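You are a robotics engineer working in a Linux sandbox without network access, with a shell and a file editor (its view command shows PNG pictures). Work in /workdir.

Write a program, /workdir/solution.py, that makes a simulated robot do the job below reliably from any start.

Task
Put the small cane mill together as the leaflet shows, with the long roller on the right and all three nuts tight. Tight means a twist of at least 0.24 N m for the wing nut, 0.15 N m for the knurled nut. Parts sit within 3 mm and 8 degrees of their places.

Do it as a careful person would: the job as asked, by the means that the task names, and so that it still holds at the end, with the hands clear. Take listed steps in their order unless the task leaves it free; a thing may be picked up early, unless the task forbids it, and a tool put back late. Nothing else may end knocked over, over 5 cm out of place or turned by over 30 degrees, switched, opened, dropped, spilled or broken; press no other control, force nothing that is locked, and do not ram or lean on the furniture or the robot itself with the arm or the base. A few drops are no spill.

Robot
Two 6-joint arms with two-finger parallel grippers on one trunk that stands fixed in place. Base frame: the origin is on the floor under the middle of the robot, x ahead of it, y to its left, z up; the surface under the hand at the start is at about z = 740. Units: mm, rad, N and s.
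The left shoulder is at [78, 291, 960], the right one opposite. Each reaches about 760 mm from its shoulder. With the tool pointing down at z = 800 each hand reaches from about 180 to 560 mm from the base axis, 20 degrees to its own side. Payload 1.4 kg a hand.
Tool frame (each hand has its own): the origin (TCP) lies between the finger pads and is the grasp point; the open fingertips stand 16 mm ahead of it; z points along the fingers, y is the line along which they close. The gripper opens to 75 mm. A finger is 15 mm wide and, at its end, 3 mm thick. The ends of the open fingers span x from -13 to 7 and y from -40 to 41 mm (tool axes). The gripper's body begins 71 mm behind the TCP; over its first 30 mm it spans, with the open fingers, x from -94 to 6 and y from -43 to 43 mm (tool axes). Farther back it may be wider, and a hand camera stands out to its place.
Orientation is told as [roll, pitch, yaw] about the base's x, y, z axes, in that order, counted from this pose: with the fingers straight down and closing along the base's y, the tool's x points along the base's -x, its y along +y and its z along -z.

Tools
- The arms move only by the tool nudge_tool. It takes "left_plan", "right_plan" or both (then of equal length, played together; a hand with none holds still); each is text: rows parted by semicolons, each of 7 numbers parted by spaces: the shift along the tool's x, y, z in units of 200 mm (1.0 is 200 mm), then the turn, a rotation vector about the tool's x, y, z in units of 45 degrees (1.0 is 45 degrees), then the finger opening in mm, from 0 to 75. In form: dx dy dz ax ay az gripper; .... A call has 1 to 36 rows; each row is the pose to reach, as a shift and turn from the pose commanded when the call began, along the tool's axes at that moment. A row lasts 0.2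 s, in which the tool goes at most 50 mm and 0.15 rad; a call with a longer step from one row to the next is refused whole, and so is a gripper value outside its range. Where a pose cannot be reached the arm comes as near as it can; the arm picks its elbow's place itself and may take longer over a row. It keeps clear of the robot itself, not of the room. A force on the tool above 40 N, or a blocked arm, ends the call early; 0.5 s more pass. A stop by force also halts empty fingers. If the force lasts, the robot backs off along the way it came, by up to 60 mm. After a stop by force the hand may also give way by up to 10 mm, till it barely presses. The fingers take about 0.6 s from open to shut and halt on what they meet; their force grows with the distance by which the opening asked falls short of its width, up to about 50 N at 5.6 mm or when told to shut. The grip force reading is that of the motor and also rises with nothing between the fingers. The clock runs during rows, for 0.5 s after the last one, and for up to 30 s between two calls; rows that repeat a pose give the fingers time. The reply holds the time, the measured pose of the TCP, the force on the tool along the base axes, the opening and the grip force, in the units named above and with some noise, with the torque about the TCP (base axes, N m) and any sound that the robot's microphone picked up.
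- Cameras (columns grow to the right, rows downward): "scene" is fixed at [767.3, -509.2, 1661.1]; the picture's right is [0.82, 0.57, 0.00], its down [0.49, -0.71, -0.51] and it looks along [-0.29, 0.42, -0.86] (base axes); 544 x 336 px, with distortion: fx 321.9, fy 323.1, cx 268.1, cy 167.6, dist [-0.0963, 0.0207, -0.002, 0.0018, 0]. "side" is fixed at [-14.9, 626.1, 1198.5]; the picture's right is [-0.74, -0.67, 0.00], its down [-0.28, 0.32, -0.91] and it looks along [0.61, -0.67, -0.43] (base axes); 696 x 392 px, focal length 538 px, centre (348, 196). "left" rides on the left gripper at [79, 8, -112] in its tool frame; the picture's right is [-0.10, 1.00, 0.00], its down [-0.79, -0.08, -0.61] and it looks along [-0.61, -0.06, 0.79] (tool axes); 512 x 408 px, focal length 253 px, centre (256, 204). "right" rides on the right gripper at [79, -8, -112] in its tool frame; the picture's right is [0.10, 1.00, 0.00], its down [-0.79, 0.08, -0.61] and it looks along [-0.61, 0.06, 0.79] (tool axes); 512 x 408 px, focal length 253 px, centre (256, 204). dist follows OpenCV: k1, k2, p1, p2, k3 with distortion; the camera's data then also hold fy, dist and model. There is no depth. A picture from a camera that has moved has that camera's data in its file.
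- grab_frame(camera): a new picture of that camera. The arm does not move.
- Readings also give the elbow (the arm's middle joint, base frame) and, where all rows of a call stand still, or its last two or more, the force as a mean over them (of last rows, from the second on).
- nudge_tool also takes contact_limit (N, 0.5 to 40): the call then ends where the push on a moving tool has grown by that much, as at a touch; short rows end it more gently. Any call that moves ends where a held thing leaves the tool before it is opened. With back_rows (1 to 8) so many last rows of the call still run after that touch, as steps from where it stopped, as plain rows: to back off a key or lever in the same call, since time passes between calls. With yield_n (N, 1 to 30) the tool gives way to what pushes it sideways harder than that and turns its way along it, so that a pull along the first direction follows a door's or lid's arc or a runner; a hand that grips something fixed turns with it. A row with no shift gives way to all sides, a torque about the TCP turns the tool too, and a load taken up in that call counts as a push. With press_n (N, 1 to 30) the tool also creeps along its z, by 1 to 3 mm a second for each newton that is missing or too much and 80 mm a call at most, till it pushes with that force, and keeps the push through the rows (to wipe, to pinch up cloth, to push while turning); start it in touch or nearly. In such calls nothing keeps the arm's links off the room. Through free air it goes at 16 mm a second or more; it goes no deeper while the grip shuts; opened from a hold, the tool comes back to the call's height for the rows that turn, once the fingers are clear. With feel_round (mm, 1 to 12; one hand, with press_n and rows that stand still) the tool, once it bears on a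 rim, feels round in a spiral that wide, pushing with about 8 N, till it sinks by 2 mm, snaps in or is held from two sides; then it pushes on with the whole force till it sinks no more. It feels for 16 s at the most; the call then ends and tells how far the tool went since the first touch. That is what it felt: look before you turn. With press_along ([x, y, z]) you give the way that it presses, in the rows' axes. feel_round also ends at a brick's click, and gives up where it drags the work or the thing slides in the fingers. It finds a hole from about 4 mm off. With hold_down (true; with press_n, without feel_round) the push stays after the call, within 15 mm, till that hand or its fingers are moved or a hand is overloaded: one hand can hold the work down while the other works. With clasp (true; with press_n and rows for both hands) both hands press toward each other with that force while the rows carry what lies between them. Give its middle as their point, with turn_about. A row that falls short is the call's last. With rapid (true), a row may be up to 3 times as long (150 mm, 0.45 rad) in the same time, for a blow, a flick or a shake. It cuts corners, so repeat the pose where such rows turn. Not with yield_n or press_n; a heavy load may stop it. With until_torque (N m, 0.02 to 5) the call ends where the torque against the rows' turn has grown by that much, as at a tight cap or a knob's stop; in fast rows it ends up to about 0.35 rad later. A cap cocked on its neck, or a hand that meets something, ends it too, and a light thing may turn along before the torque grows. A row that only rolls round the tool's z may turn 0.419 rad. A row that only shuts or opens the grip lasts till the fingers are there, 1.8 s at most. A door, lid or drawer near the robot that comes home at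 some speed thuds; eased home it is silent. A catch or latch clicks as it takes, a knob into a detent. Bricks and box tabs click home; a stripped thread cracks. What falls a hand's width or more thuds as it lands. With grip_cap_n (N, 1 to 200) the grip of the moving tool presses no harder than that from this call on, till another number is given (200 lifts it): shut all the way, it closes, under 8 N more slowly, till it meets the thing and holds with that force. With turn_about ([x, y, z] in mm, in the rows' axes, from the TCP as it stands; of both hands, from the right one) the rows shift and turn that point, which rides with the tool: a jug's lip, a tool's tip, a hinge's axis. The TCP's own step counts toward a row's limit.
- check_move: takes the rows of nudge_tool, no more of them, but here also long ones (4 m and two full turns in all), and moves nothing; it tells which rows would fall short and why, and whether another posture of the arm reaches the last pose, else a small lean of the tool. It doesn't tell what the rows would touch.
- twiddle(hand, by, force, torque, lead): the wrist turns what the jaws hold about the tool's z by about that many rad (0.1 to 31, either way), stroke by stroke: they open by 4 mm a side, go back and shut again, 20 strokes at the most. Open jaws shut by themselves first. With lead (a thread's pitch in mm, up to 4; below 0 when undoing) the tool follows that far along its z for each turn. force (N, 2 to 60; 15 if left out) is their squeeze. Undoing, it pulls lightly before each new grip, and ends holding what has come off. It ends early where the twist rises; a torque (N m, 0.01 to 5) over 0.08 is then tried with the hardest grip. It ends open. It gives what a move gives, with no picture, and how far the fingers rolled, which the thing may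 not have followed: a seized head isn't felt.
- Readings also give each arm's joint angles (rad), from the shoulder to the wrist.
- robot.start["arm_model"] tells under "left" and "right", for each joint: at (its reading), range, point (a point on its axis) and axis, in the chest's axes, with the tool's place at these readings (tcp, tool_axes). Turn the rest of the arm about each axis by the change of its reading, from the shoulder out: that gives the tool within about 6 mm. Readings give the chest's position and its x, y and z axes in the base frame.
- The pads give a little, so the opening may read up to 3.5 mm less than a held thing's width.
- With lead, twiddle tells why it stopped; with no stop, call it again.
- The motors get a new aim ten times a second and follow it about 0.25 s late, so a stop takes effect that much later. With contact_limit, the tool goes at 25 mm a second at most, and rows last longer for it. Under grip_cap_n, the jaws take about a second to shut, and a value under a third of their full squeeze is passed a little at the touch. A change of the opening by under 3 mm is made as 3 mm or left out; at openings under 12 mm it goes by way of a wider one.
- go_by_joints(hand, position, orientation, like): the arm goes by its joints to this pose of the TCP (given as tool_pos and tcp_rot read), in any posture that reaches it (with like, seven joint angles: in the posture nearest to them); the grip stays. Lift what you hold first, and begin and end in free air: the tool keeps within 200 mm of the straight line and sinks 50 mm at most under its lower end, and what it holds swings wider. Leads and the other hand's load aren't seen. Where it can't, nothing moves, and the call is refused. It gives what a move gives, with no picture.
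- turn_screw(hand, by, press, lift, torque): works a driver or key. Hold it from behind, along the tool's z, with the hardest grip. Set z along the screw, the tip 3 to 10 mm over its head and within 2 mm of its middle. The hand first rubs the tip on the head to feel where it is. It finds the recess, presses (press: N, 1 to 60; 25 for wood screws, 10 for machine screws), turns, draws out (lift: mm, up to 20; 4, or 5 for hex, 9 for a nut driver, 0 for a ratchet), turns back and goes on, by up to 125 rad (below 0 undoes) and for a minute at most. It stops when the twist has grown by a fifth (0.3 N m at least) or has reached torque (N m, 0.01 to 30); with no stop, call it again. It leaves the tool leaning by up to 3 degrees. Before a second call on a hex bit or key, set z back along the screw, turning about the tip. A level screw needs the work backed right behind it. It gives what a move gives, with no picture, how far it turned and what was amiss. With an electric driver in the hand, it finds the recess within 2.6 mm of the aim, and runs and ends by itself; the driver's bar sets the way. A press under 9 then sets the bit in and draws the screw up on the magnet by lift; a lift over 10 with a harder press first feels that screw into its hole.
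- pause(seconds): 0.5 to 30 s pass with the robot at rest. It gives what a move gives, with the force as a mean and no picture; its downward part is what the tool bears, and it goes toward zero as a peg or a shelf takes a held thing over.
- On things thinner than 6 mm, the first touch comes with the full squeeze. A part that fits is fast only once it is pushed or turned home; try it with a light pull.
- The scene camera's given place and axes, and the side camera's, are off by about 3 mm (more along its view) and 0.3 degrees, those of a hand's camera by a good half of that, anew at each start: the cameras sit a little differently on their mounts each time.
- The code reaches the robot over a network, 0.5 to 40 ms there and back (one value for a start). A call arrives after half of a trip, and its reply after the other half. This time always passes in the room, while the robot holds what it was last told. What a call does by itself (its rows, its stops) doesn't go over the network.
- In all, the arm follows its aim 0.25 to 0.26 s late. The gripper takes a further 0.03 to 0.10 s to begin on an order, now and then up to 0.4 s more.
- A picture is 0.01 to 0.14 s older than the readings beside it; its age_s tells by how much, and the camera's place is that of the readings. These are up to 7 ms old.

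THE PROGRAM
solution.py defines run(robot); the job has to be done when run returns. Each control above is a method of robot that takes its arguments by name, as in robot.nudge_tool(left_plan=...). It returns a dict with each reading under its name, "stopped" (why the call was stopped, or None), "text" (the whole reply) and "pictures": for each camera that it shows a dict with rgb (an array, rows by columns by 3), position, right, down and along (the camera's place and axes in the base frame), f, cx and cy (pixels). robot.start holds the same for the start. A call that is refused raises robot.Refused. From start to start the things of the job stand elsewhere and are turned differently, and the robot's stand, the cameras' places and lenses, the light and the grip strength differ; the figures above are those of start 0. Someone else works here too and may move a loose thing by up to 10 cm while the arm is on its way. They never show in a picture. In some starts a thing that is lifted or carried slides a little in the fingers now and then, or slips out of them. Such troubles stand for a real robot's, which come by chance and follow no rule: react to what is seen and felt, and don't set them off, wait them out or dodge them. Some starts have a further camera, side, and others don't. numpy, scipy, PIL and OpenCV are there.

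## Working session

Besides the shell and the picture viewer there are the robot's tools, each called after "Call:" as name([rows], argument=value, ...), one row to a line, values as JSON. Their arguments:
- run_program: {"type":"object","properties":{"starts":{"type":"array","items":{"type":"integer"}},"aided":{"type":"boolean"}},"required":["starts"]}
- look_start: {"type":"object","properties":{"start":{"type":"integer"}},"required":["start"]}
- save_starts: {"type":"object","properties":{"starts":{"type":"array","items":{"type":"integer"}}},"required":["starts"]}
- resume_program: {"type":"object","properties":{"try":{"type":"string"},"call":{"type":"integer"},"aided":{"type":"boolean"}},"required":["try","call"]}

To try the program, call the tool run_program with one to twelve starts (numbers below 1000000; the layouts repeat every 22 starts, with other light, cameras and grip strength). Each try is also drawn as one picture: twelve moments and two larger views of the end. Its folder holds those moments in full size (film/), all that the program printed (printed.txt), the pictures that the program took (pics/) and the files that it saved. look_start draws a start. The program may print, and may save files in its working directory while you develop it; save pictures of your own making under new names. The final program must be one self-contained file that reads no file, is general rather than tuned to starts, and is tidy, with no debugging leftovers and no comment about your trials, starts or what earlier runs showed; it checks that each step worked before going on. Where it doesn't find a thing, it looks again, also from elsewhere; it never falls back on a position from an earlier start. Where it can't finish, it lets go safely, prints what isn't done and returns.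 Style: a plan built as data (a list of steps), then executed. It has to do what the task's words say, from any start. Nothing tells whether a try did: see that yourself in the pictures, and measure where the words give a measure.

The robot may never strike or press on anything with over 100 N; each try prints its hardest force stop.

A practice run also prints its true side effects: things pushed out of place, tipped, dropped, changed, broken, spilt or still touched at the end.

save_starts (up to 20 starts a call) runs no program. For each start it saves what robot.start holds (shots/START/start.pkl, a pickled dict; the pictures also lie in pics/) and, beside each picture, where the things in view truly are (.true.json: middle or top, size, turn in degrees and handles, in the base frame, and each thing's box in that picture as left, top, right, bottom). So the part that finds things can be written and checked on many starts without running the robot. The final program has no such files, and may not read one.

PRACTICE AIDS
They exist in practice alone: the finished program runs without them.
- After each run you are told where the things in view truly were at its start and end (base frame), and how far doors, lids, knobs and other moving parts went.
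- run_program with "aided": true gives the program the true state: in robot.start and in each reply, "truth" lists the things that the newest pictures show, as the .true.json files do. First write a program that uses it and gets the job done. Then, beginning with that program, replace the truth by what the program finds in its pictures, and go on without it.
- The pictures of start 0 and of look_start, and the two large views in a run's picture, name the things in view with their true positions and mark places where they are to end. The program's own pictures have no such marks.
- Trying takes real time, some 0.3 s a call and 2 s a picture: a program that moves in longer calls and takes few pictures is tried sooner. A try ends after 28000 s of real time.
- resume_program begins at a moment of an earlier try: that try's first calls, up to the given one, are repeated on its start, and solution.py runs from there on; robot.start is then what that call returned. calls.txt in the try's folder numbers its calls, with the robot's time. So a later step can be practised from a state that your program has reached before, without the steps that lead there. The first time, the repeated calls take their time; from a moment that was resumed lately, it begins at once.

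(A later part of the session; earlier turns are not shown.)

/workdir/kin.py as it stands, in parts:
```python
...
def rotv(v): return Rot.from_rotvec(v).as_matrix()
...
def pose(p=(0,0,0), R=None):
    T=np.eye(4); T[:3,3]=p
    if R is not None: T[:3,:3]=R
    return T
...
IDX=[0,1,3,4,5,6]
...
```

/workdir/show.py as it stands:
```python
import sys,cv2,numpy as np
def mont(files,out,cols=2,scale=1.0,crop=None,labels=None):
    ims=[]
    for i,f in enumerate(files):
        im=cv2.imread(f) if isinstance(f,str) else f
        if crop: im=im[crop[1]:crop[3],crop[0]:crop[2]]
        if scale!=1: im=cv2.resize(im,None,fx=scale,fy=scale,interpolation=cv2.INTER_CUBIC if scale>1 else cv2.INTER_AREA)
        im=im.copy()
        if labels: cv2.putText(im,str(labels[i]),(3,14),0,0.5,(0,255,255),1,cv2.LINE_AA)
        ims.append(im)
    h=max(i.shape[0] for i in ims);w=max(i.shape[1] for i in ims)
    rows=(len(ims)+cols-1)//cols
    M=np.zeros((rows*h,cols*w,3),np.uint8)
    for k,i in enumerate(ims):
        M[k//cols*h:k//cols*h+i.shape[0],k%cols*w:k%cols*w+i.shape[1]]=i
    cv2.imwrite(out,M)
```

```bash
cd /workdir
python3 -c "
from show import *
import pickle
log=pickle.load(open('runs/007_start0/log.pkl','rb'))
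P=[(e['side'],e['pics'][e['side']]['rgb'][::-1,::-1,::-1]) for e in log if 'pics' in e]
print(len(P),[i for i,p in enumerate(P) if p[0]=='left'][0])
mont([np.ascontiguousarray(p[1][150:]) for p in P[:44]],'v/a.png',6,0.6,labels=range(44))
mont([np.ascontiguousarray(p[1][150:]) for p in P[44:]],'v/b.png',6,0.6,labels=range(44,200))
"
```

```text
90 45
```

View /workdir/v/a.png

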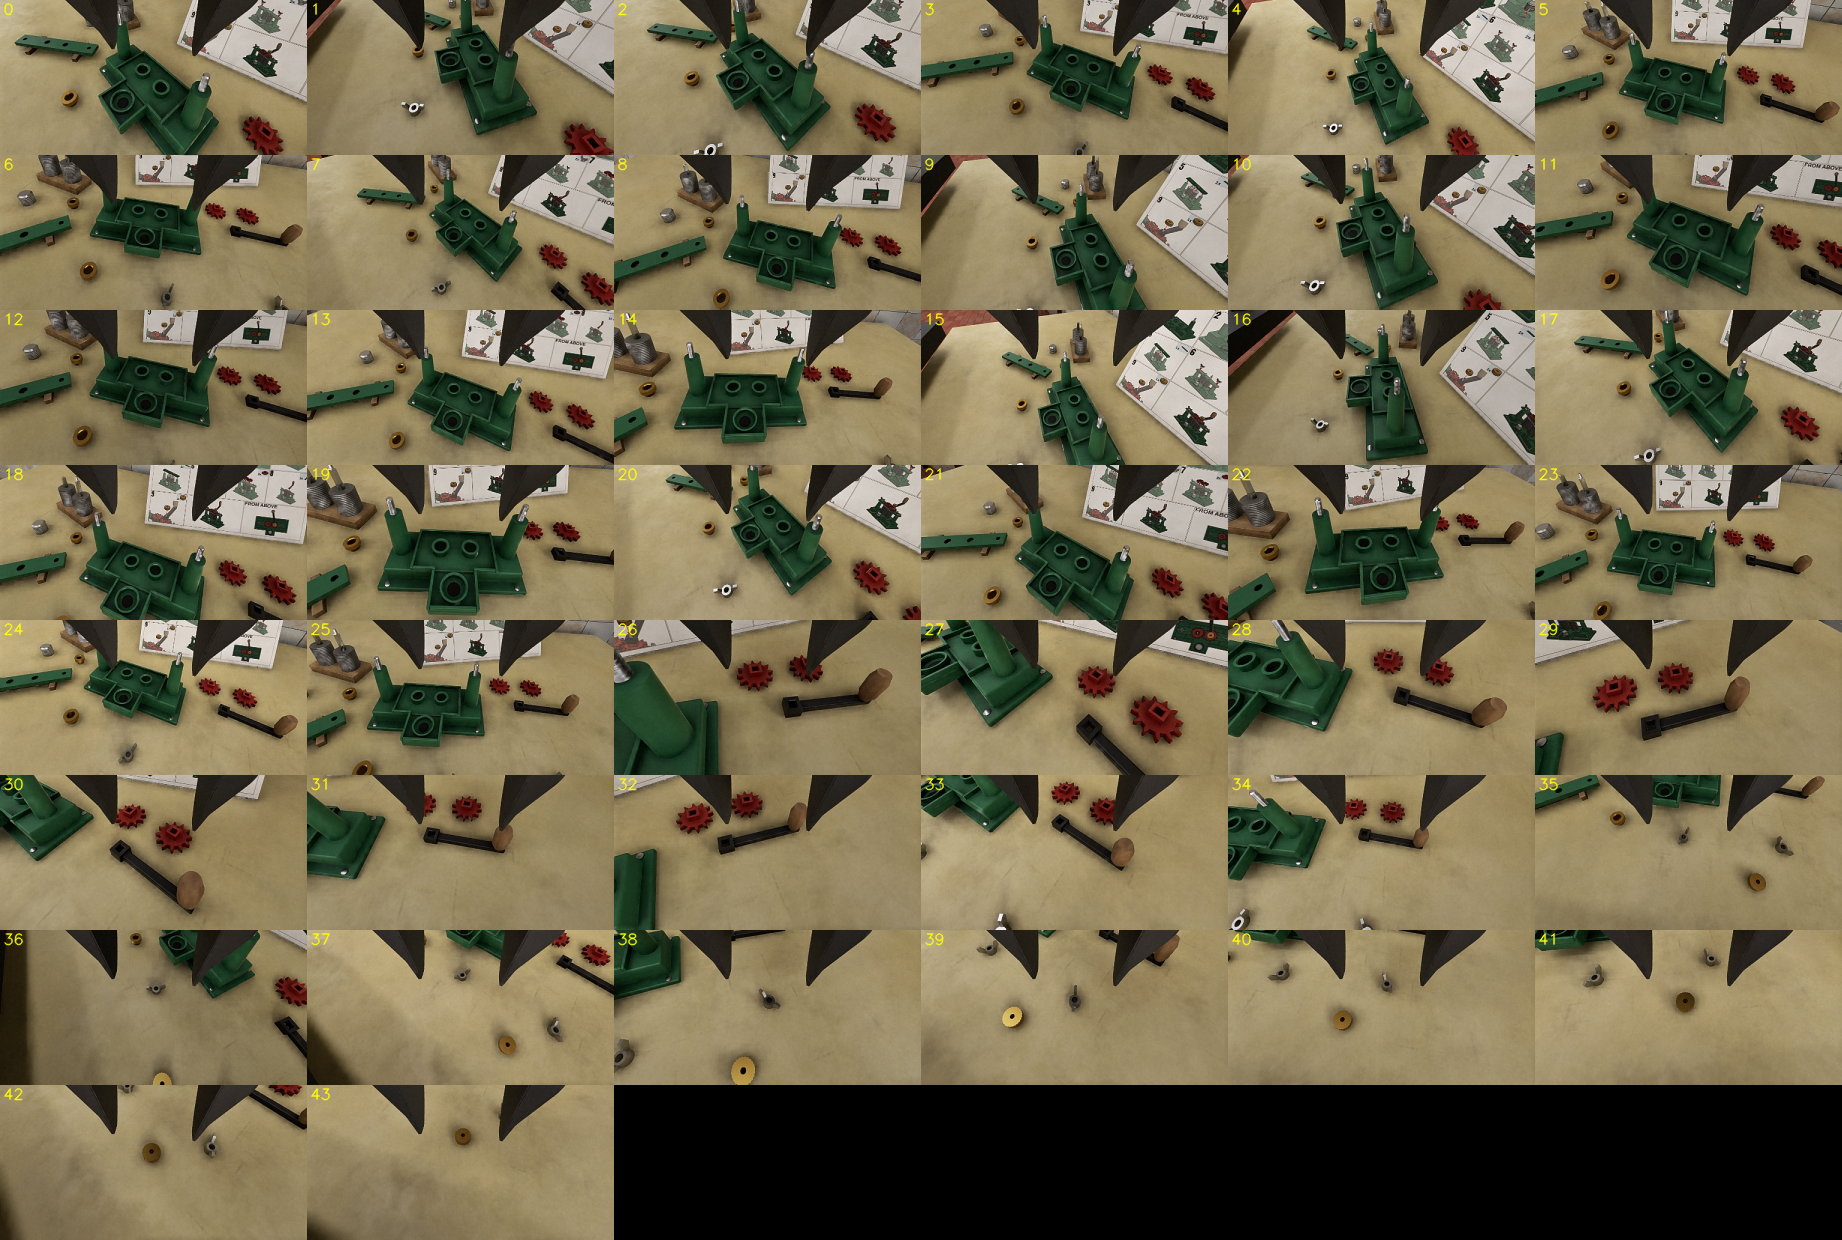

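View /workdir/v/b.png

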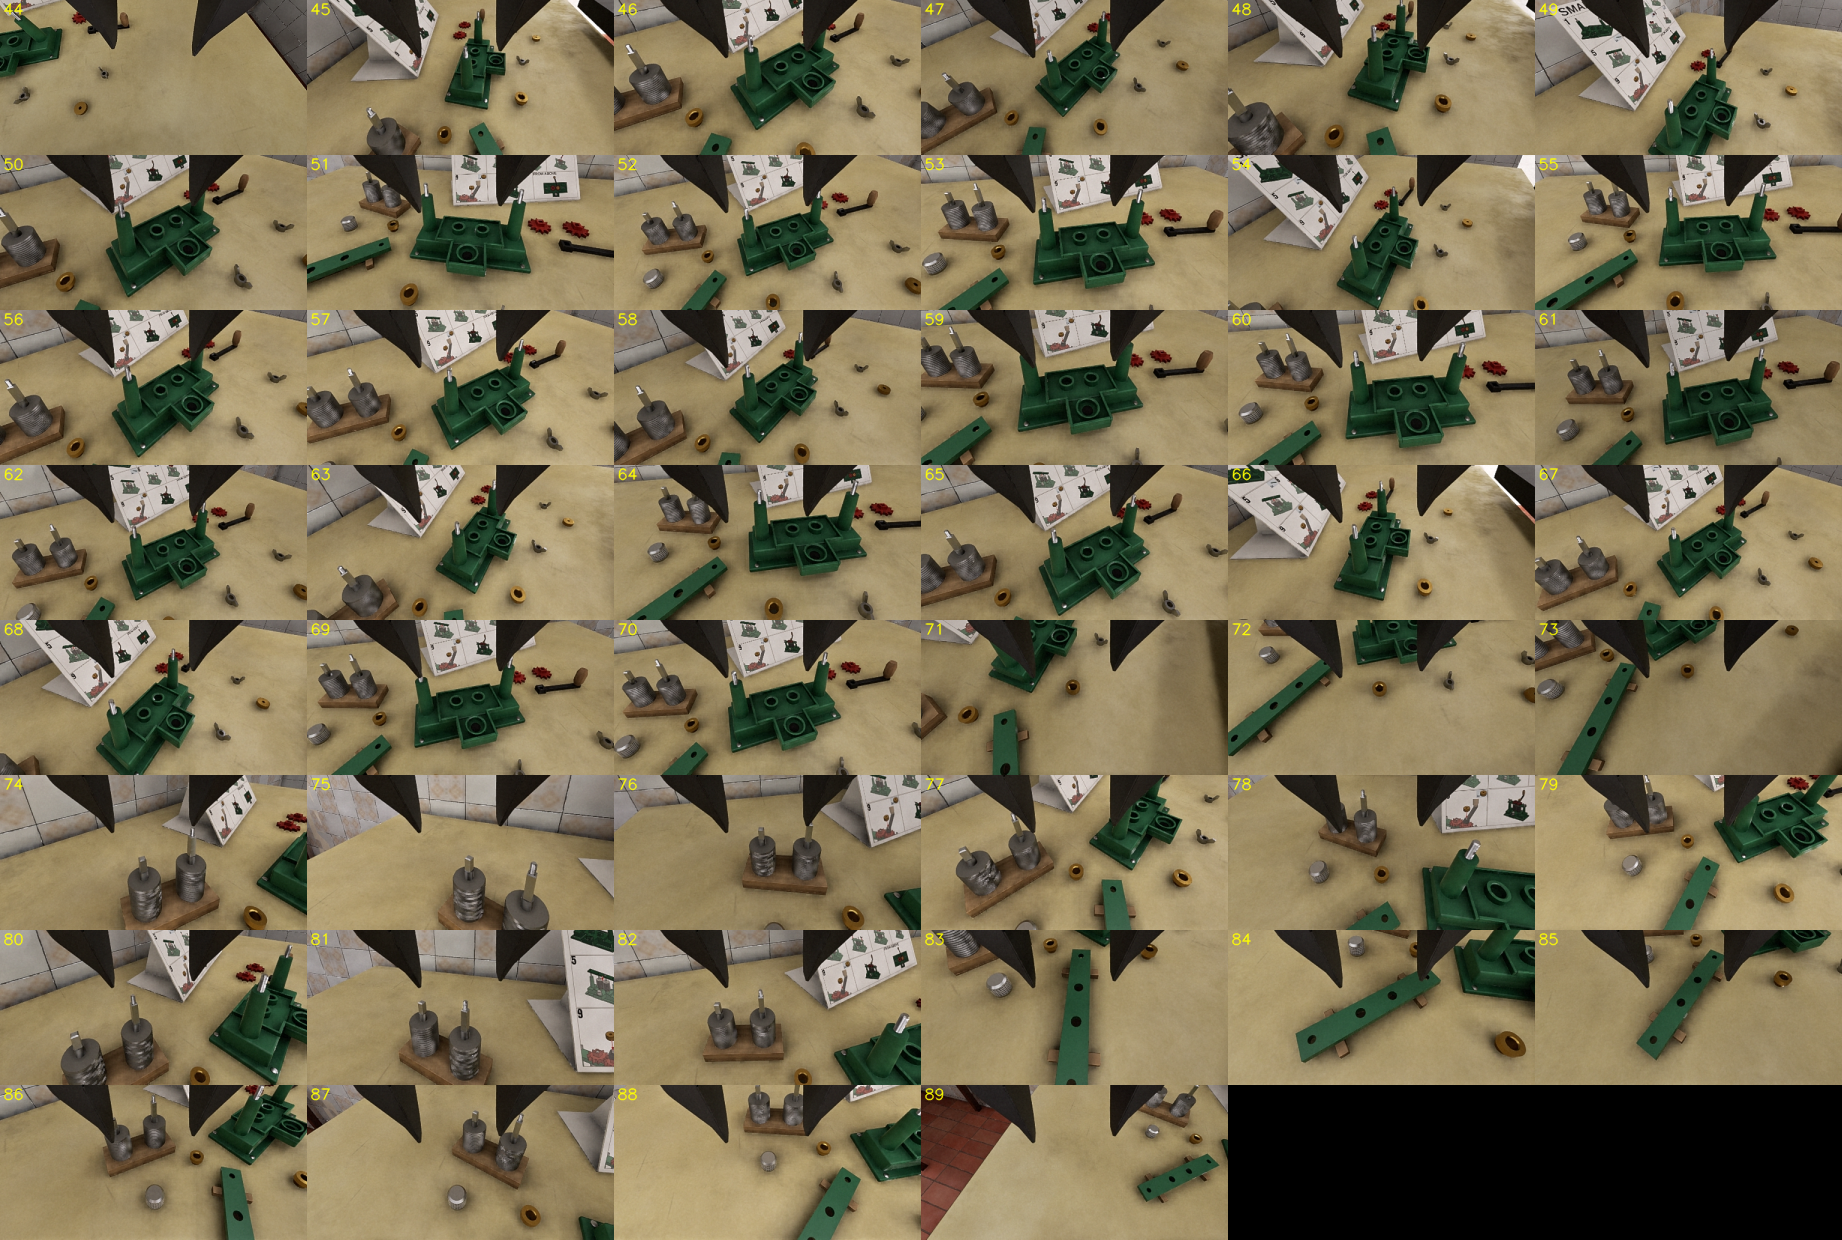

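```bash
cd /workdir; cat > data.py <<'E'
import pickle, numpy as np, cv2
from kin import *
def load(run):
    log=pickle.load(open(f'/workdir/runs/{run}/log.pkl','rb'))
    out=[]
    for e in log:
        for c,p in e.get('pics',{}).items():
            d=dict(p); d['cam']=c; d['e']=e
            d['C']=pose(p['position'],Rot.from_matrix(np.array([p['right'],p['down'],p['along']]).T).as_matrix())
            if c in('left','right'): d['q']=np.array(e['r'][c+'_joint angles'])[IDX]
            out.append(d)
    return out
def zoom(rgb,box,s,gam=0.6,grid=0):
    """box in upright (rotated) pixel coords"""
    im=np.ascontiguousarray(rgb[::-1,::-1,::-1])[box[1]:box[3],box[0]:box[2]]
    im=(255*(im/255.)**gam).astype(np.uint8)
    im=cv2.resize(im,None,fx=s,fy=s,interpolation=cv2.INTER_CUBIC)
    return im
E
python3 -c "
from data import *; from show import mont
P=load('007_start0')
mont([zoom(P[19]['rgb'],(100,190,400,408),3.3),zoom(P[2]['rgb'],(140,175,440,393),3.3),zoom(P[46]['rgb'],(150,170,450,388),3.3),zoom(P[78]['rgb'],(212,190,512,408),3.3)],'v/a.png',2)
"
```

```text
(no output)
```

View /workdir/v/a.png

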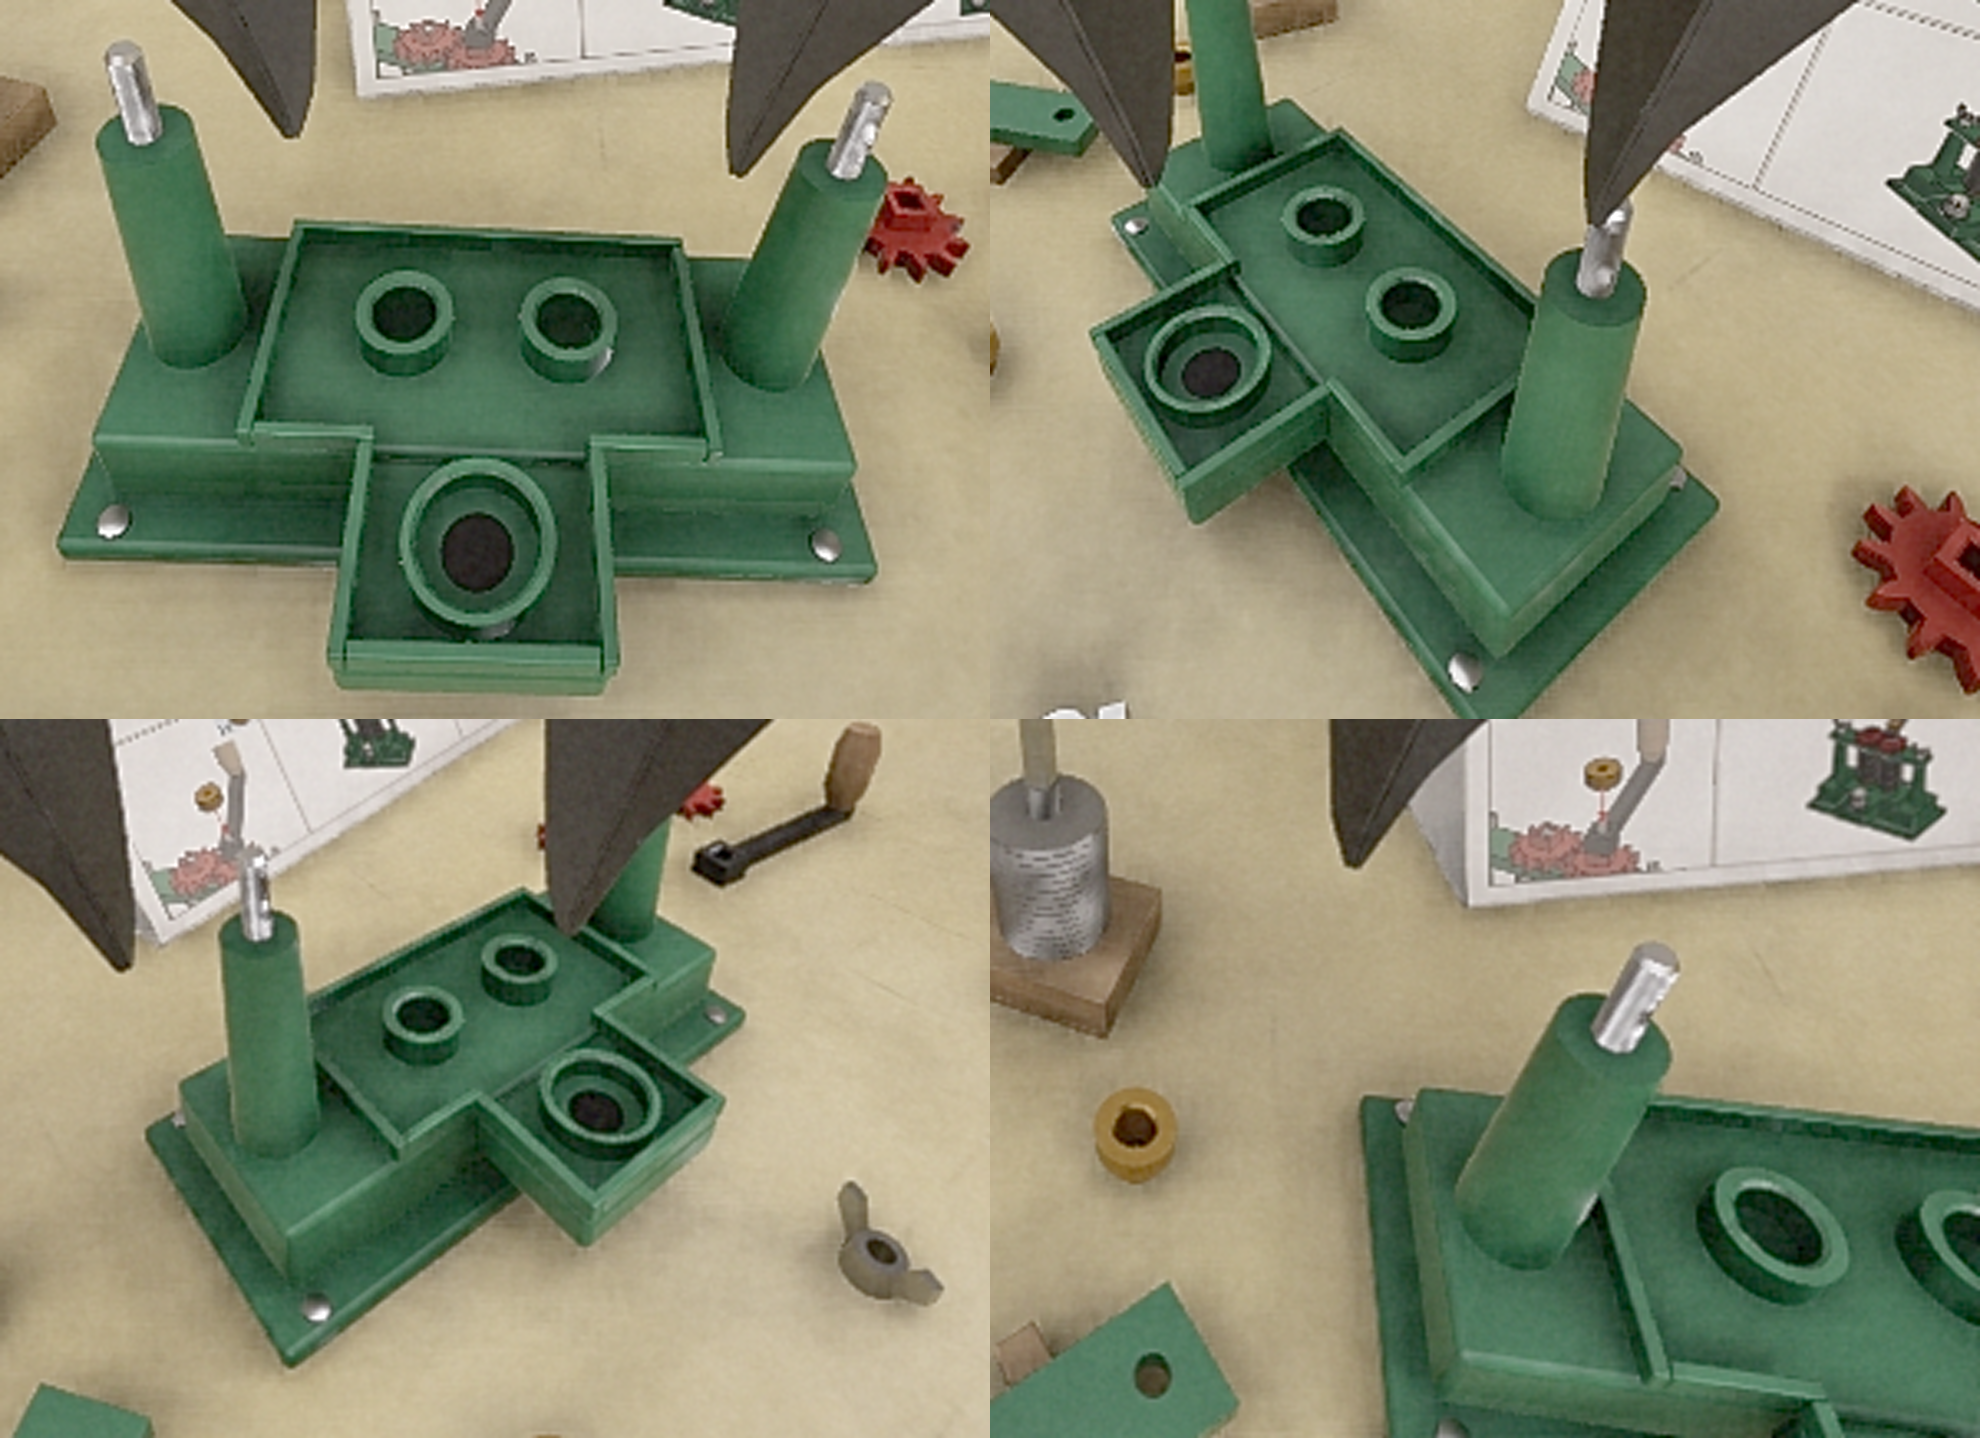

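```bash
cd /workdir; python3 -c "
from data import *; from show import mont
P=load('007_start0')
def z(i,cx,cy,h,cols=6):
    # cx,cy in contact-sheet coords
    k=i if i<44 else i-44
    x=(cx-(k%6)*307)/.6; y=(cy-(k//6)*155)/.6+150
    x=int(np.clip(x,h,512-h));y=int(np.clip(y,h,408-h))
    return zoom(P[i]['rgb'],(x-h,y-h,x+h,y+h),200/h)
ims=[z(74,145,890,62),z(74,190,865,62),z(75,468,885,55),z(75,528,895,55),z(81,1078,1040,62),
z(27,1156,718,50),z(0,262,135,45),z(30,130,855,45),z(30,185,885,45),z(29,1660,725,45),
z(38,770,1000,28),z(38,628,1057,28),z(1,413,107,28),z(38,743,1070,28),z(46,865,108,28),
z(84,1510,1043,32),z(74,254,916,28),z(87,457,1197,28),z(83,998,985,28),z(83,1080,980,60)]
mont(ims,'v/a.png',5)
"
```

```text
(no output)
```

View /workdir/v/a.png

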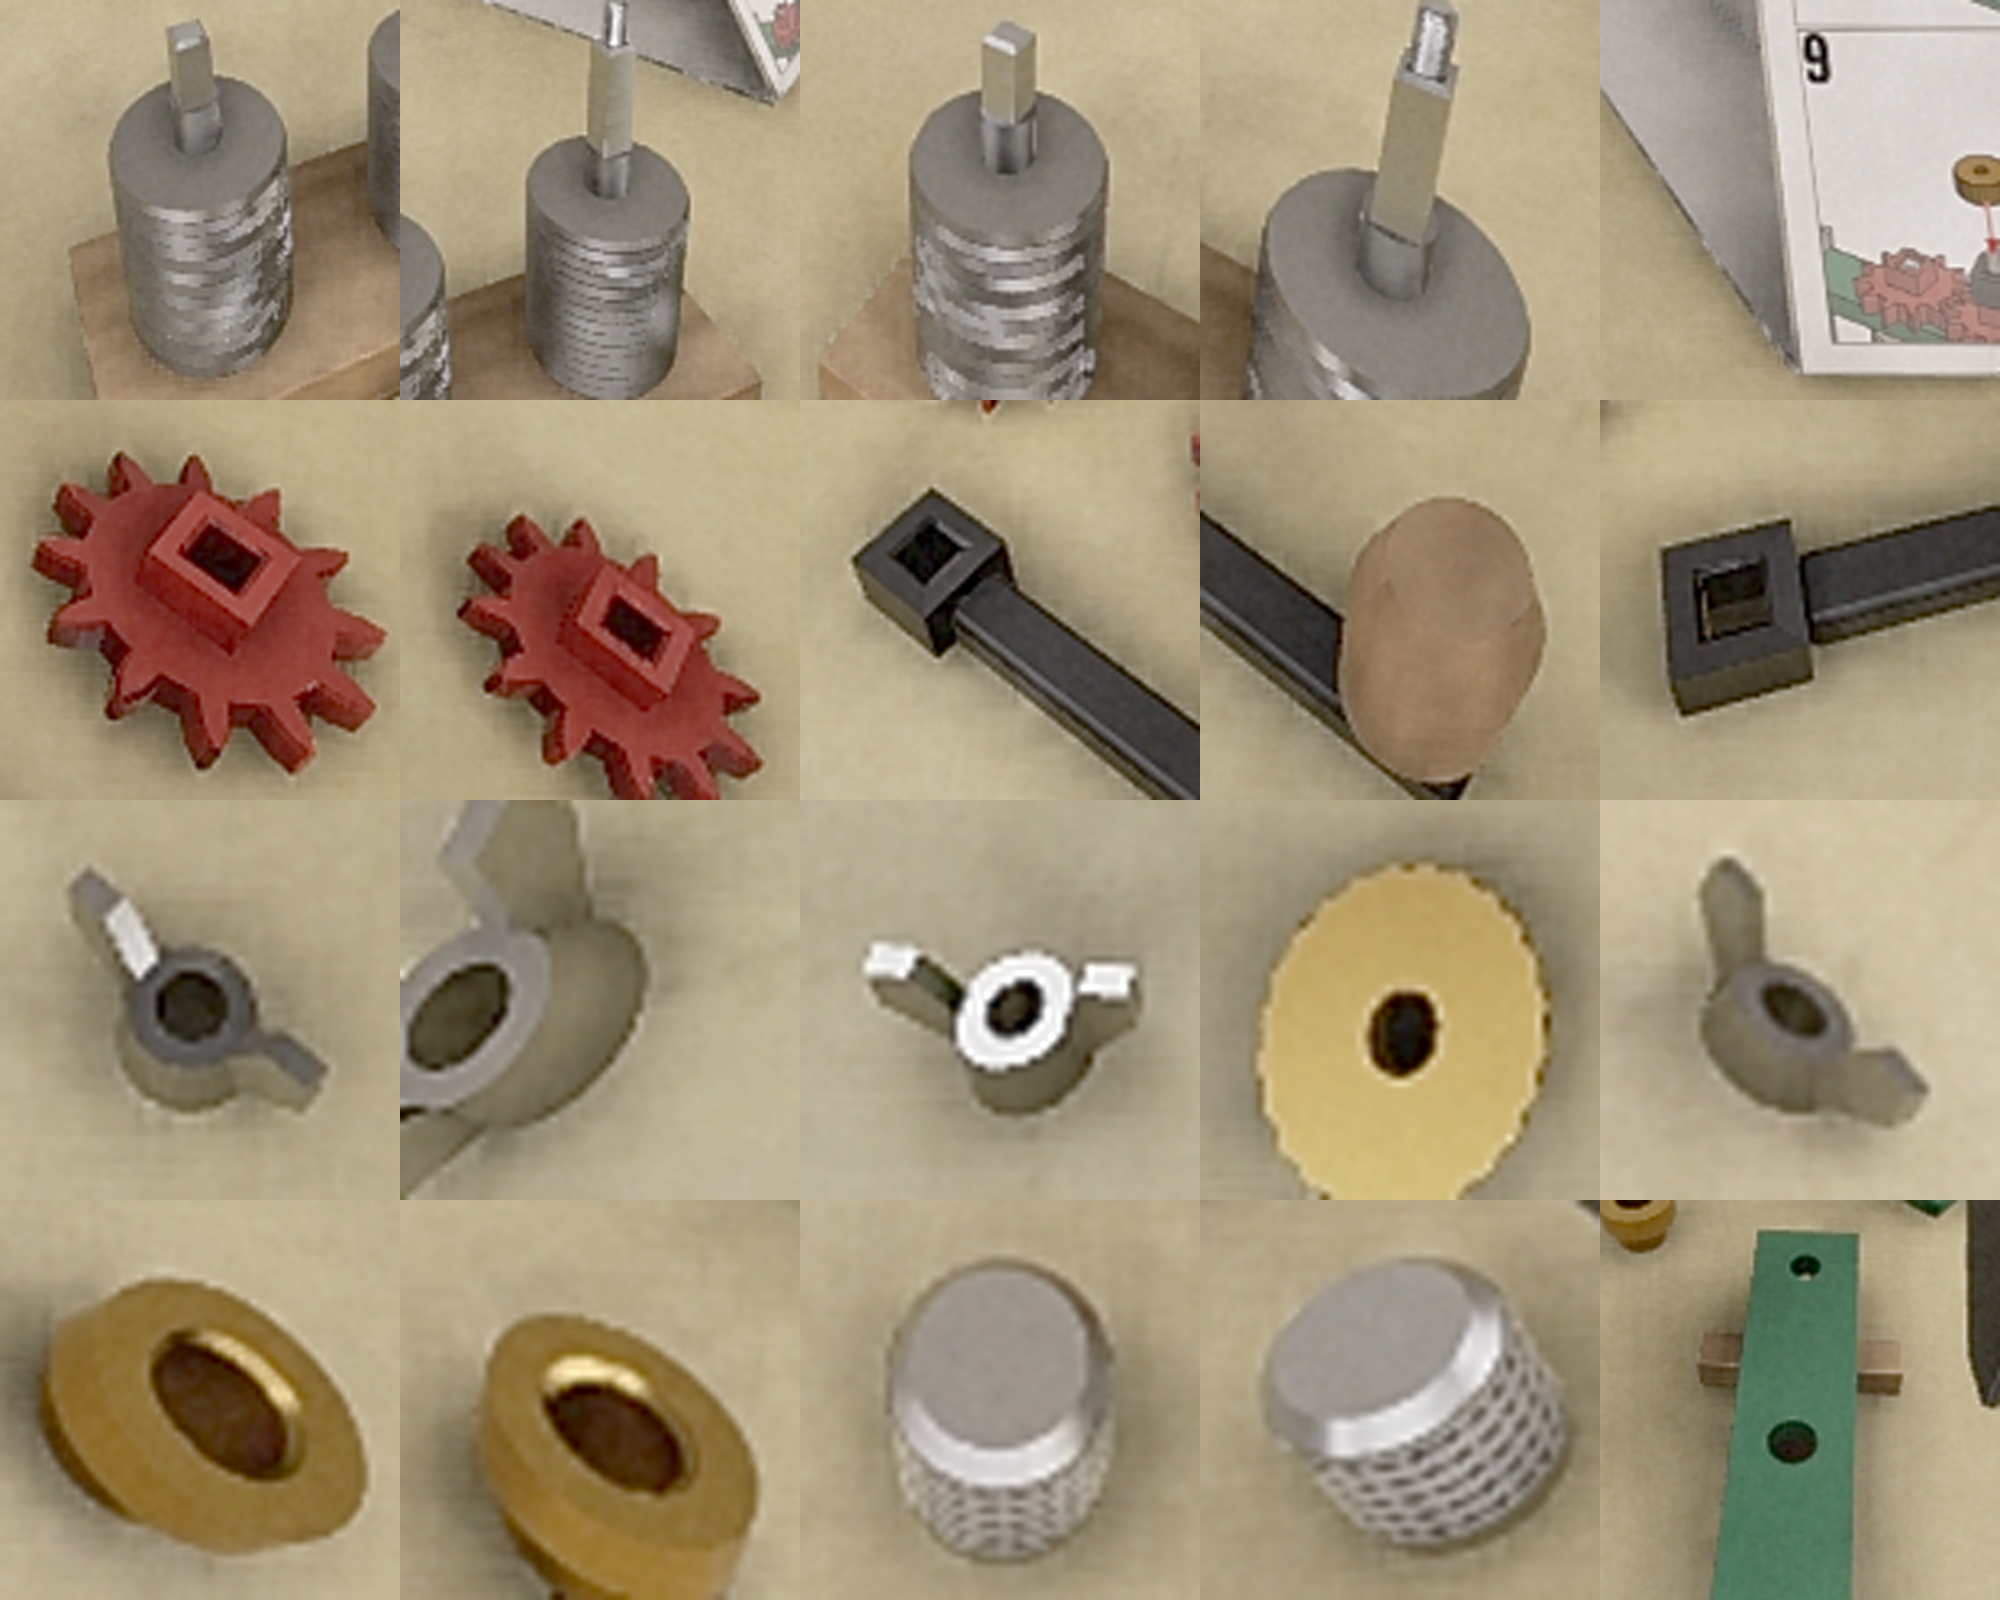

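```bash
cd /workdir; cat > init_base.py <<'E'
from data import *
from scipy.optimize import least_squares
np.set_printoptions(precision=1,suppress=True,linewidth=150)
P=load('007_start0')
obs={19:((100,190),(0,0),dict(footFL=(58,545),footFR=(877,572),blockFL=(93,438),blockFR=(857,465),trayBL=(296,220),trayBR=(682,240),trayFL=(238,430),trayFR=(721,447),spoutFL=(327,650),spoutFR=(620,657),bossL=(404,313),bossR=(568,319),seat=(478,542),pilL=(145,135),pilR=(843,172),studL=(122,48),studR=(875,92),boltFL=(113,522),boltFR=(825,545))),
2:((140,175),(990,0),dict(footBR=(1719,503),footFL=(1112,215),blockFR=(1508,617),blockBR=(1684,452),trayBL=(1339,128),trayFR=(1405,476),trayFL=(1186,205),spoutFL=(1090,332),spoutFR=(1183,490),bossL=(1322,213),bossR=(1410,303),seat=(1208,360),pilR=(1595,285),boltFL=(1135,226),boltFR=(1465,670),slowFR=(1196,521))),
46:((150,170),(0,719),dict(footFL=(290,1357),footBL=(145,1133),footFR=(745,1015),blockFL=(287,1243),blockBL=(178,1082),blockFR=(717,955),trayFL=(398,1147),trayBR=(523,887),trayFR=(655,975),spoutFL=(591,1212),spoutFR=(725,1100),bossL=(422,1013),bossR=(519,961),seat=(601,1095),pilL=(259,934),studL=(254,856),boltFL=(316,1307),boltFR=(715,1016),slowFL=(587,1245)))}
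init=dict(foot=(55,110,5),block=(40,100,36),tray=(40,62,42),spout=(88,25,42),boss=(0,24,46),seat=(-62,0,40),pil=(0,85,115),stud=(0,85,140),bolt=(48,103,7),slow=(86,23,22))
names=list(init)
def pt(n,d):
    for k in names:
        if n.startswith(k):
            v=d[k].copy(); s=n[len(k):]
            if 'F' in s: v[0]*=-1
            if 'R' in s: v[1]*=-1
            return v
def res(x):
    M=pose([x[0],x[1],740],rz(x[2])); d={k:x[3+3*i:6+3*i] for i,k in enumerate(names)}; o=3+3*len(names)
    r=[(d['foot'][2]-6)*10,d['seat'][1]*10,d['boss'][0]*10,d['pil'][0]*10,(d['stud'][1]-d['pil'][1])*10,d['stud'][0]*10,(d['block'][0]-40)*0]
    for j,(i,(org,off,pts)) in enumerate(obs.items()):
        e=x[o+6*j:o+6*j+6]; C=P[i]['C'].copy(); C[:3,3]+=e[:3]; C[:3,:3]=rotv(e[3:])@C[:3,:3]
        r+=list(e[:3]/15)+list(e[3:]/.07)
        for n,(u,v) in pts.items():
            u=512-(org[0]+(u-off[0]+.5)/3.3); v=408-(org[1]+(v-off[1]+.5)/3.3)
            X=(inv(C)@M@np.r_[pt(n,d),1])[:3]
            r+=[253.1*X[0]/X[2]+256-u,253.1*X[1]/X[2]+204-v]
    return np.array(r)
x0=np.r_[540,-25,.2,np.array([init[k] for k in names]).ravel(),np.zeros(18)]
s=least_squares(res,x0); x=s.x
print(x[:2],np.degrees(x[2]),s.fun.std())
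for i,k in enumerate(names): print(k,x[3+3*i:6+3*i])
print(x[-18:].reshape(3,6)*[1,1,1,57.3,57.3,57.3])
E
python3 init_base.py
```

```text
[536.  -47.3] -1.3261387251936385 0.44086533149312646
foot [ 48.8 114.4   6. ]
block [ 34.7 103.9  36.3]
tray [34.9 63.9 45.2]
spout [83.2 32.1 44.5]
boss [-0.  24.2 49.5]
seat [-59.9  -0.   45.5]
pil [ -0.   85.9 116.4]
stud [ -0.   85.9 142.4]
bolt [ 43.7 100.5   9.4]
slow [82.7 29.7 23.4]
[[-3.9 -0.7 -2.5 -2.8  4.2 -0.8]
 [ 4.3 -2.9 -0.3 -1.8  4.1 -1. ]
 [-0.4  3.6 -1.9 -0.9 -0.5  1. ]]
```

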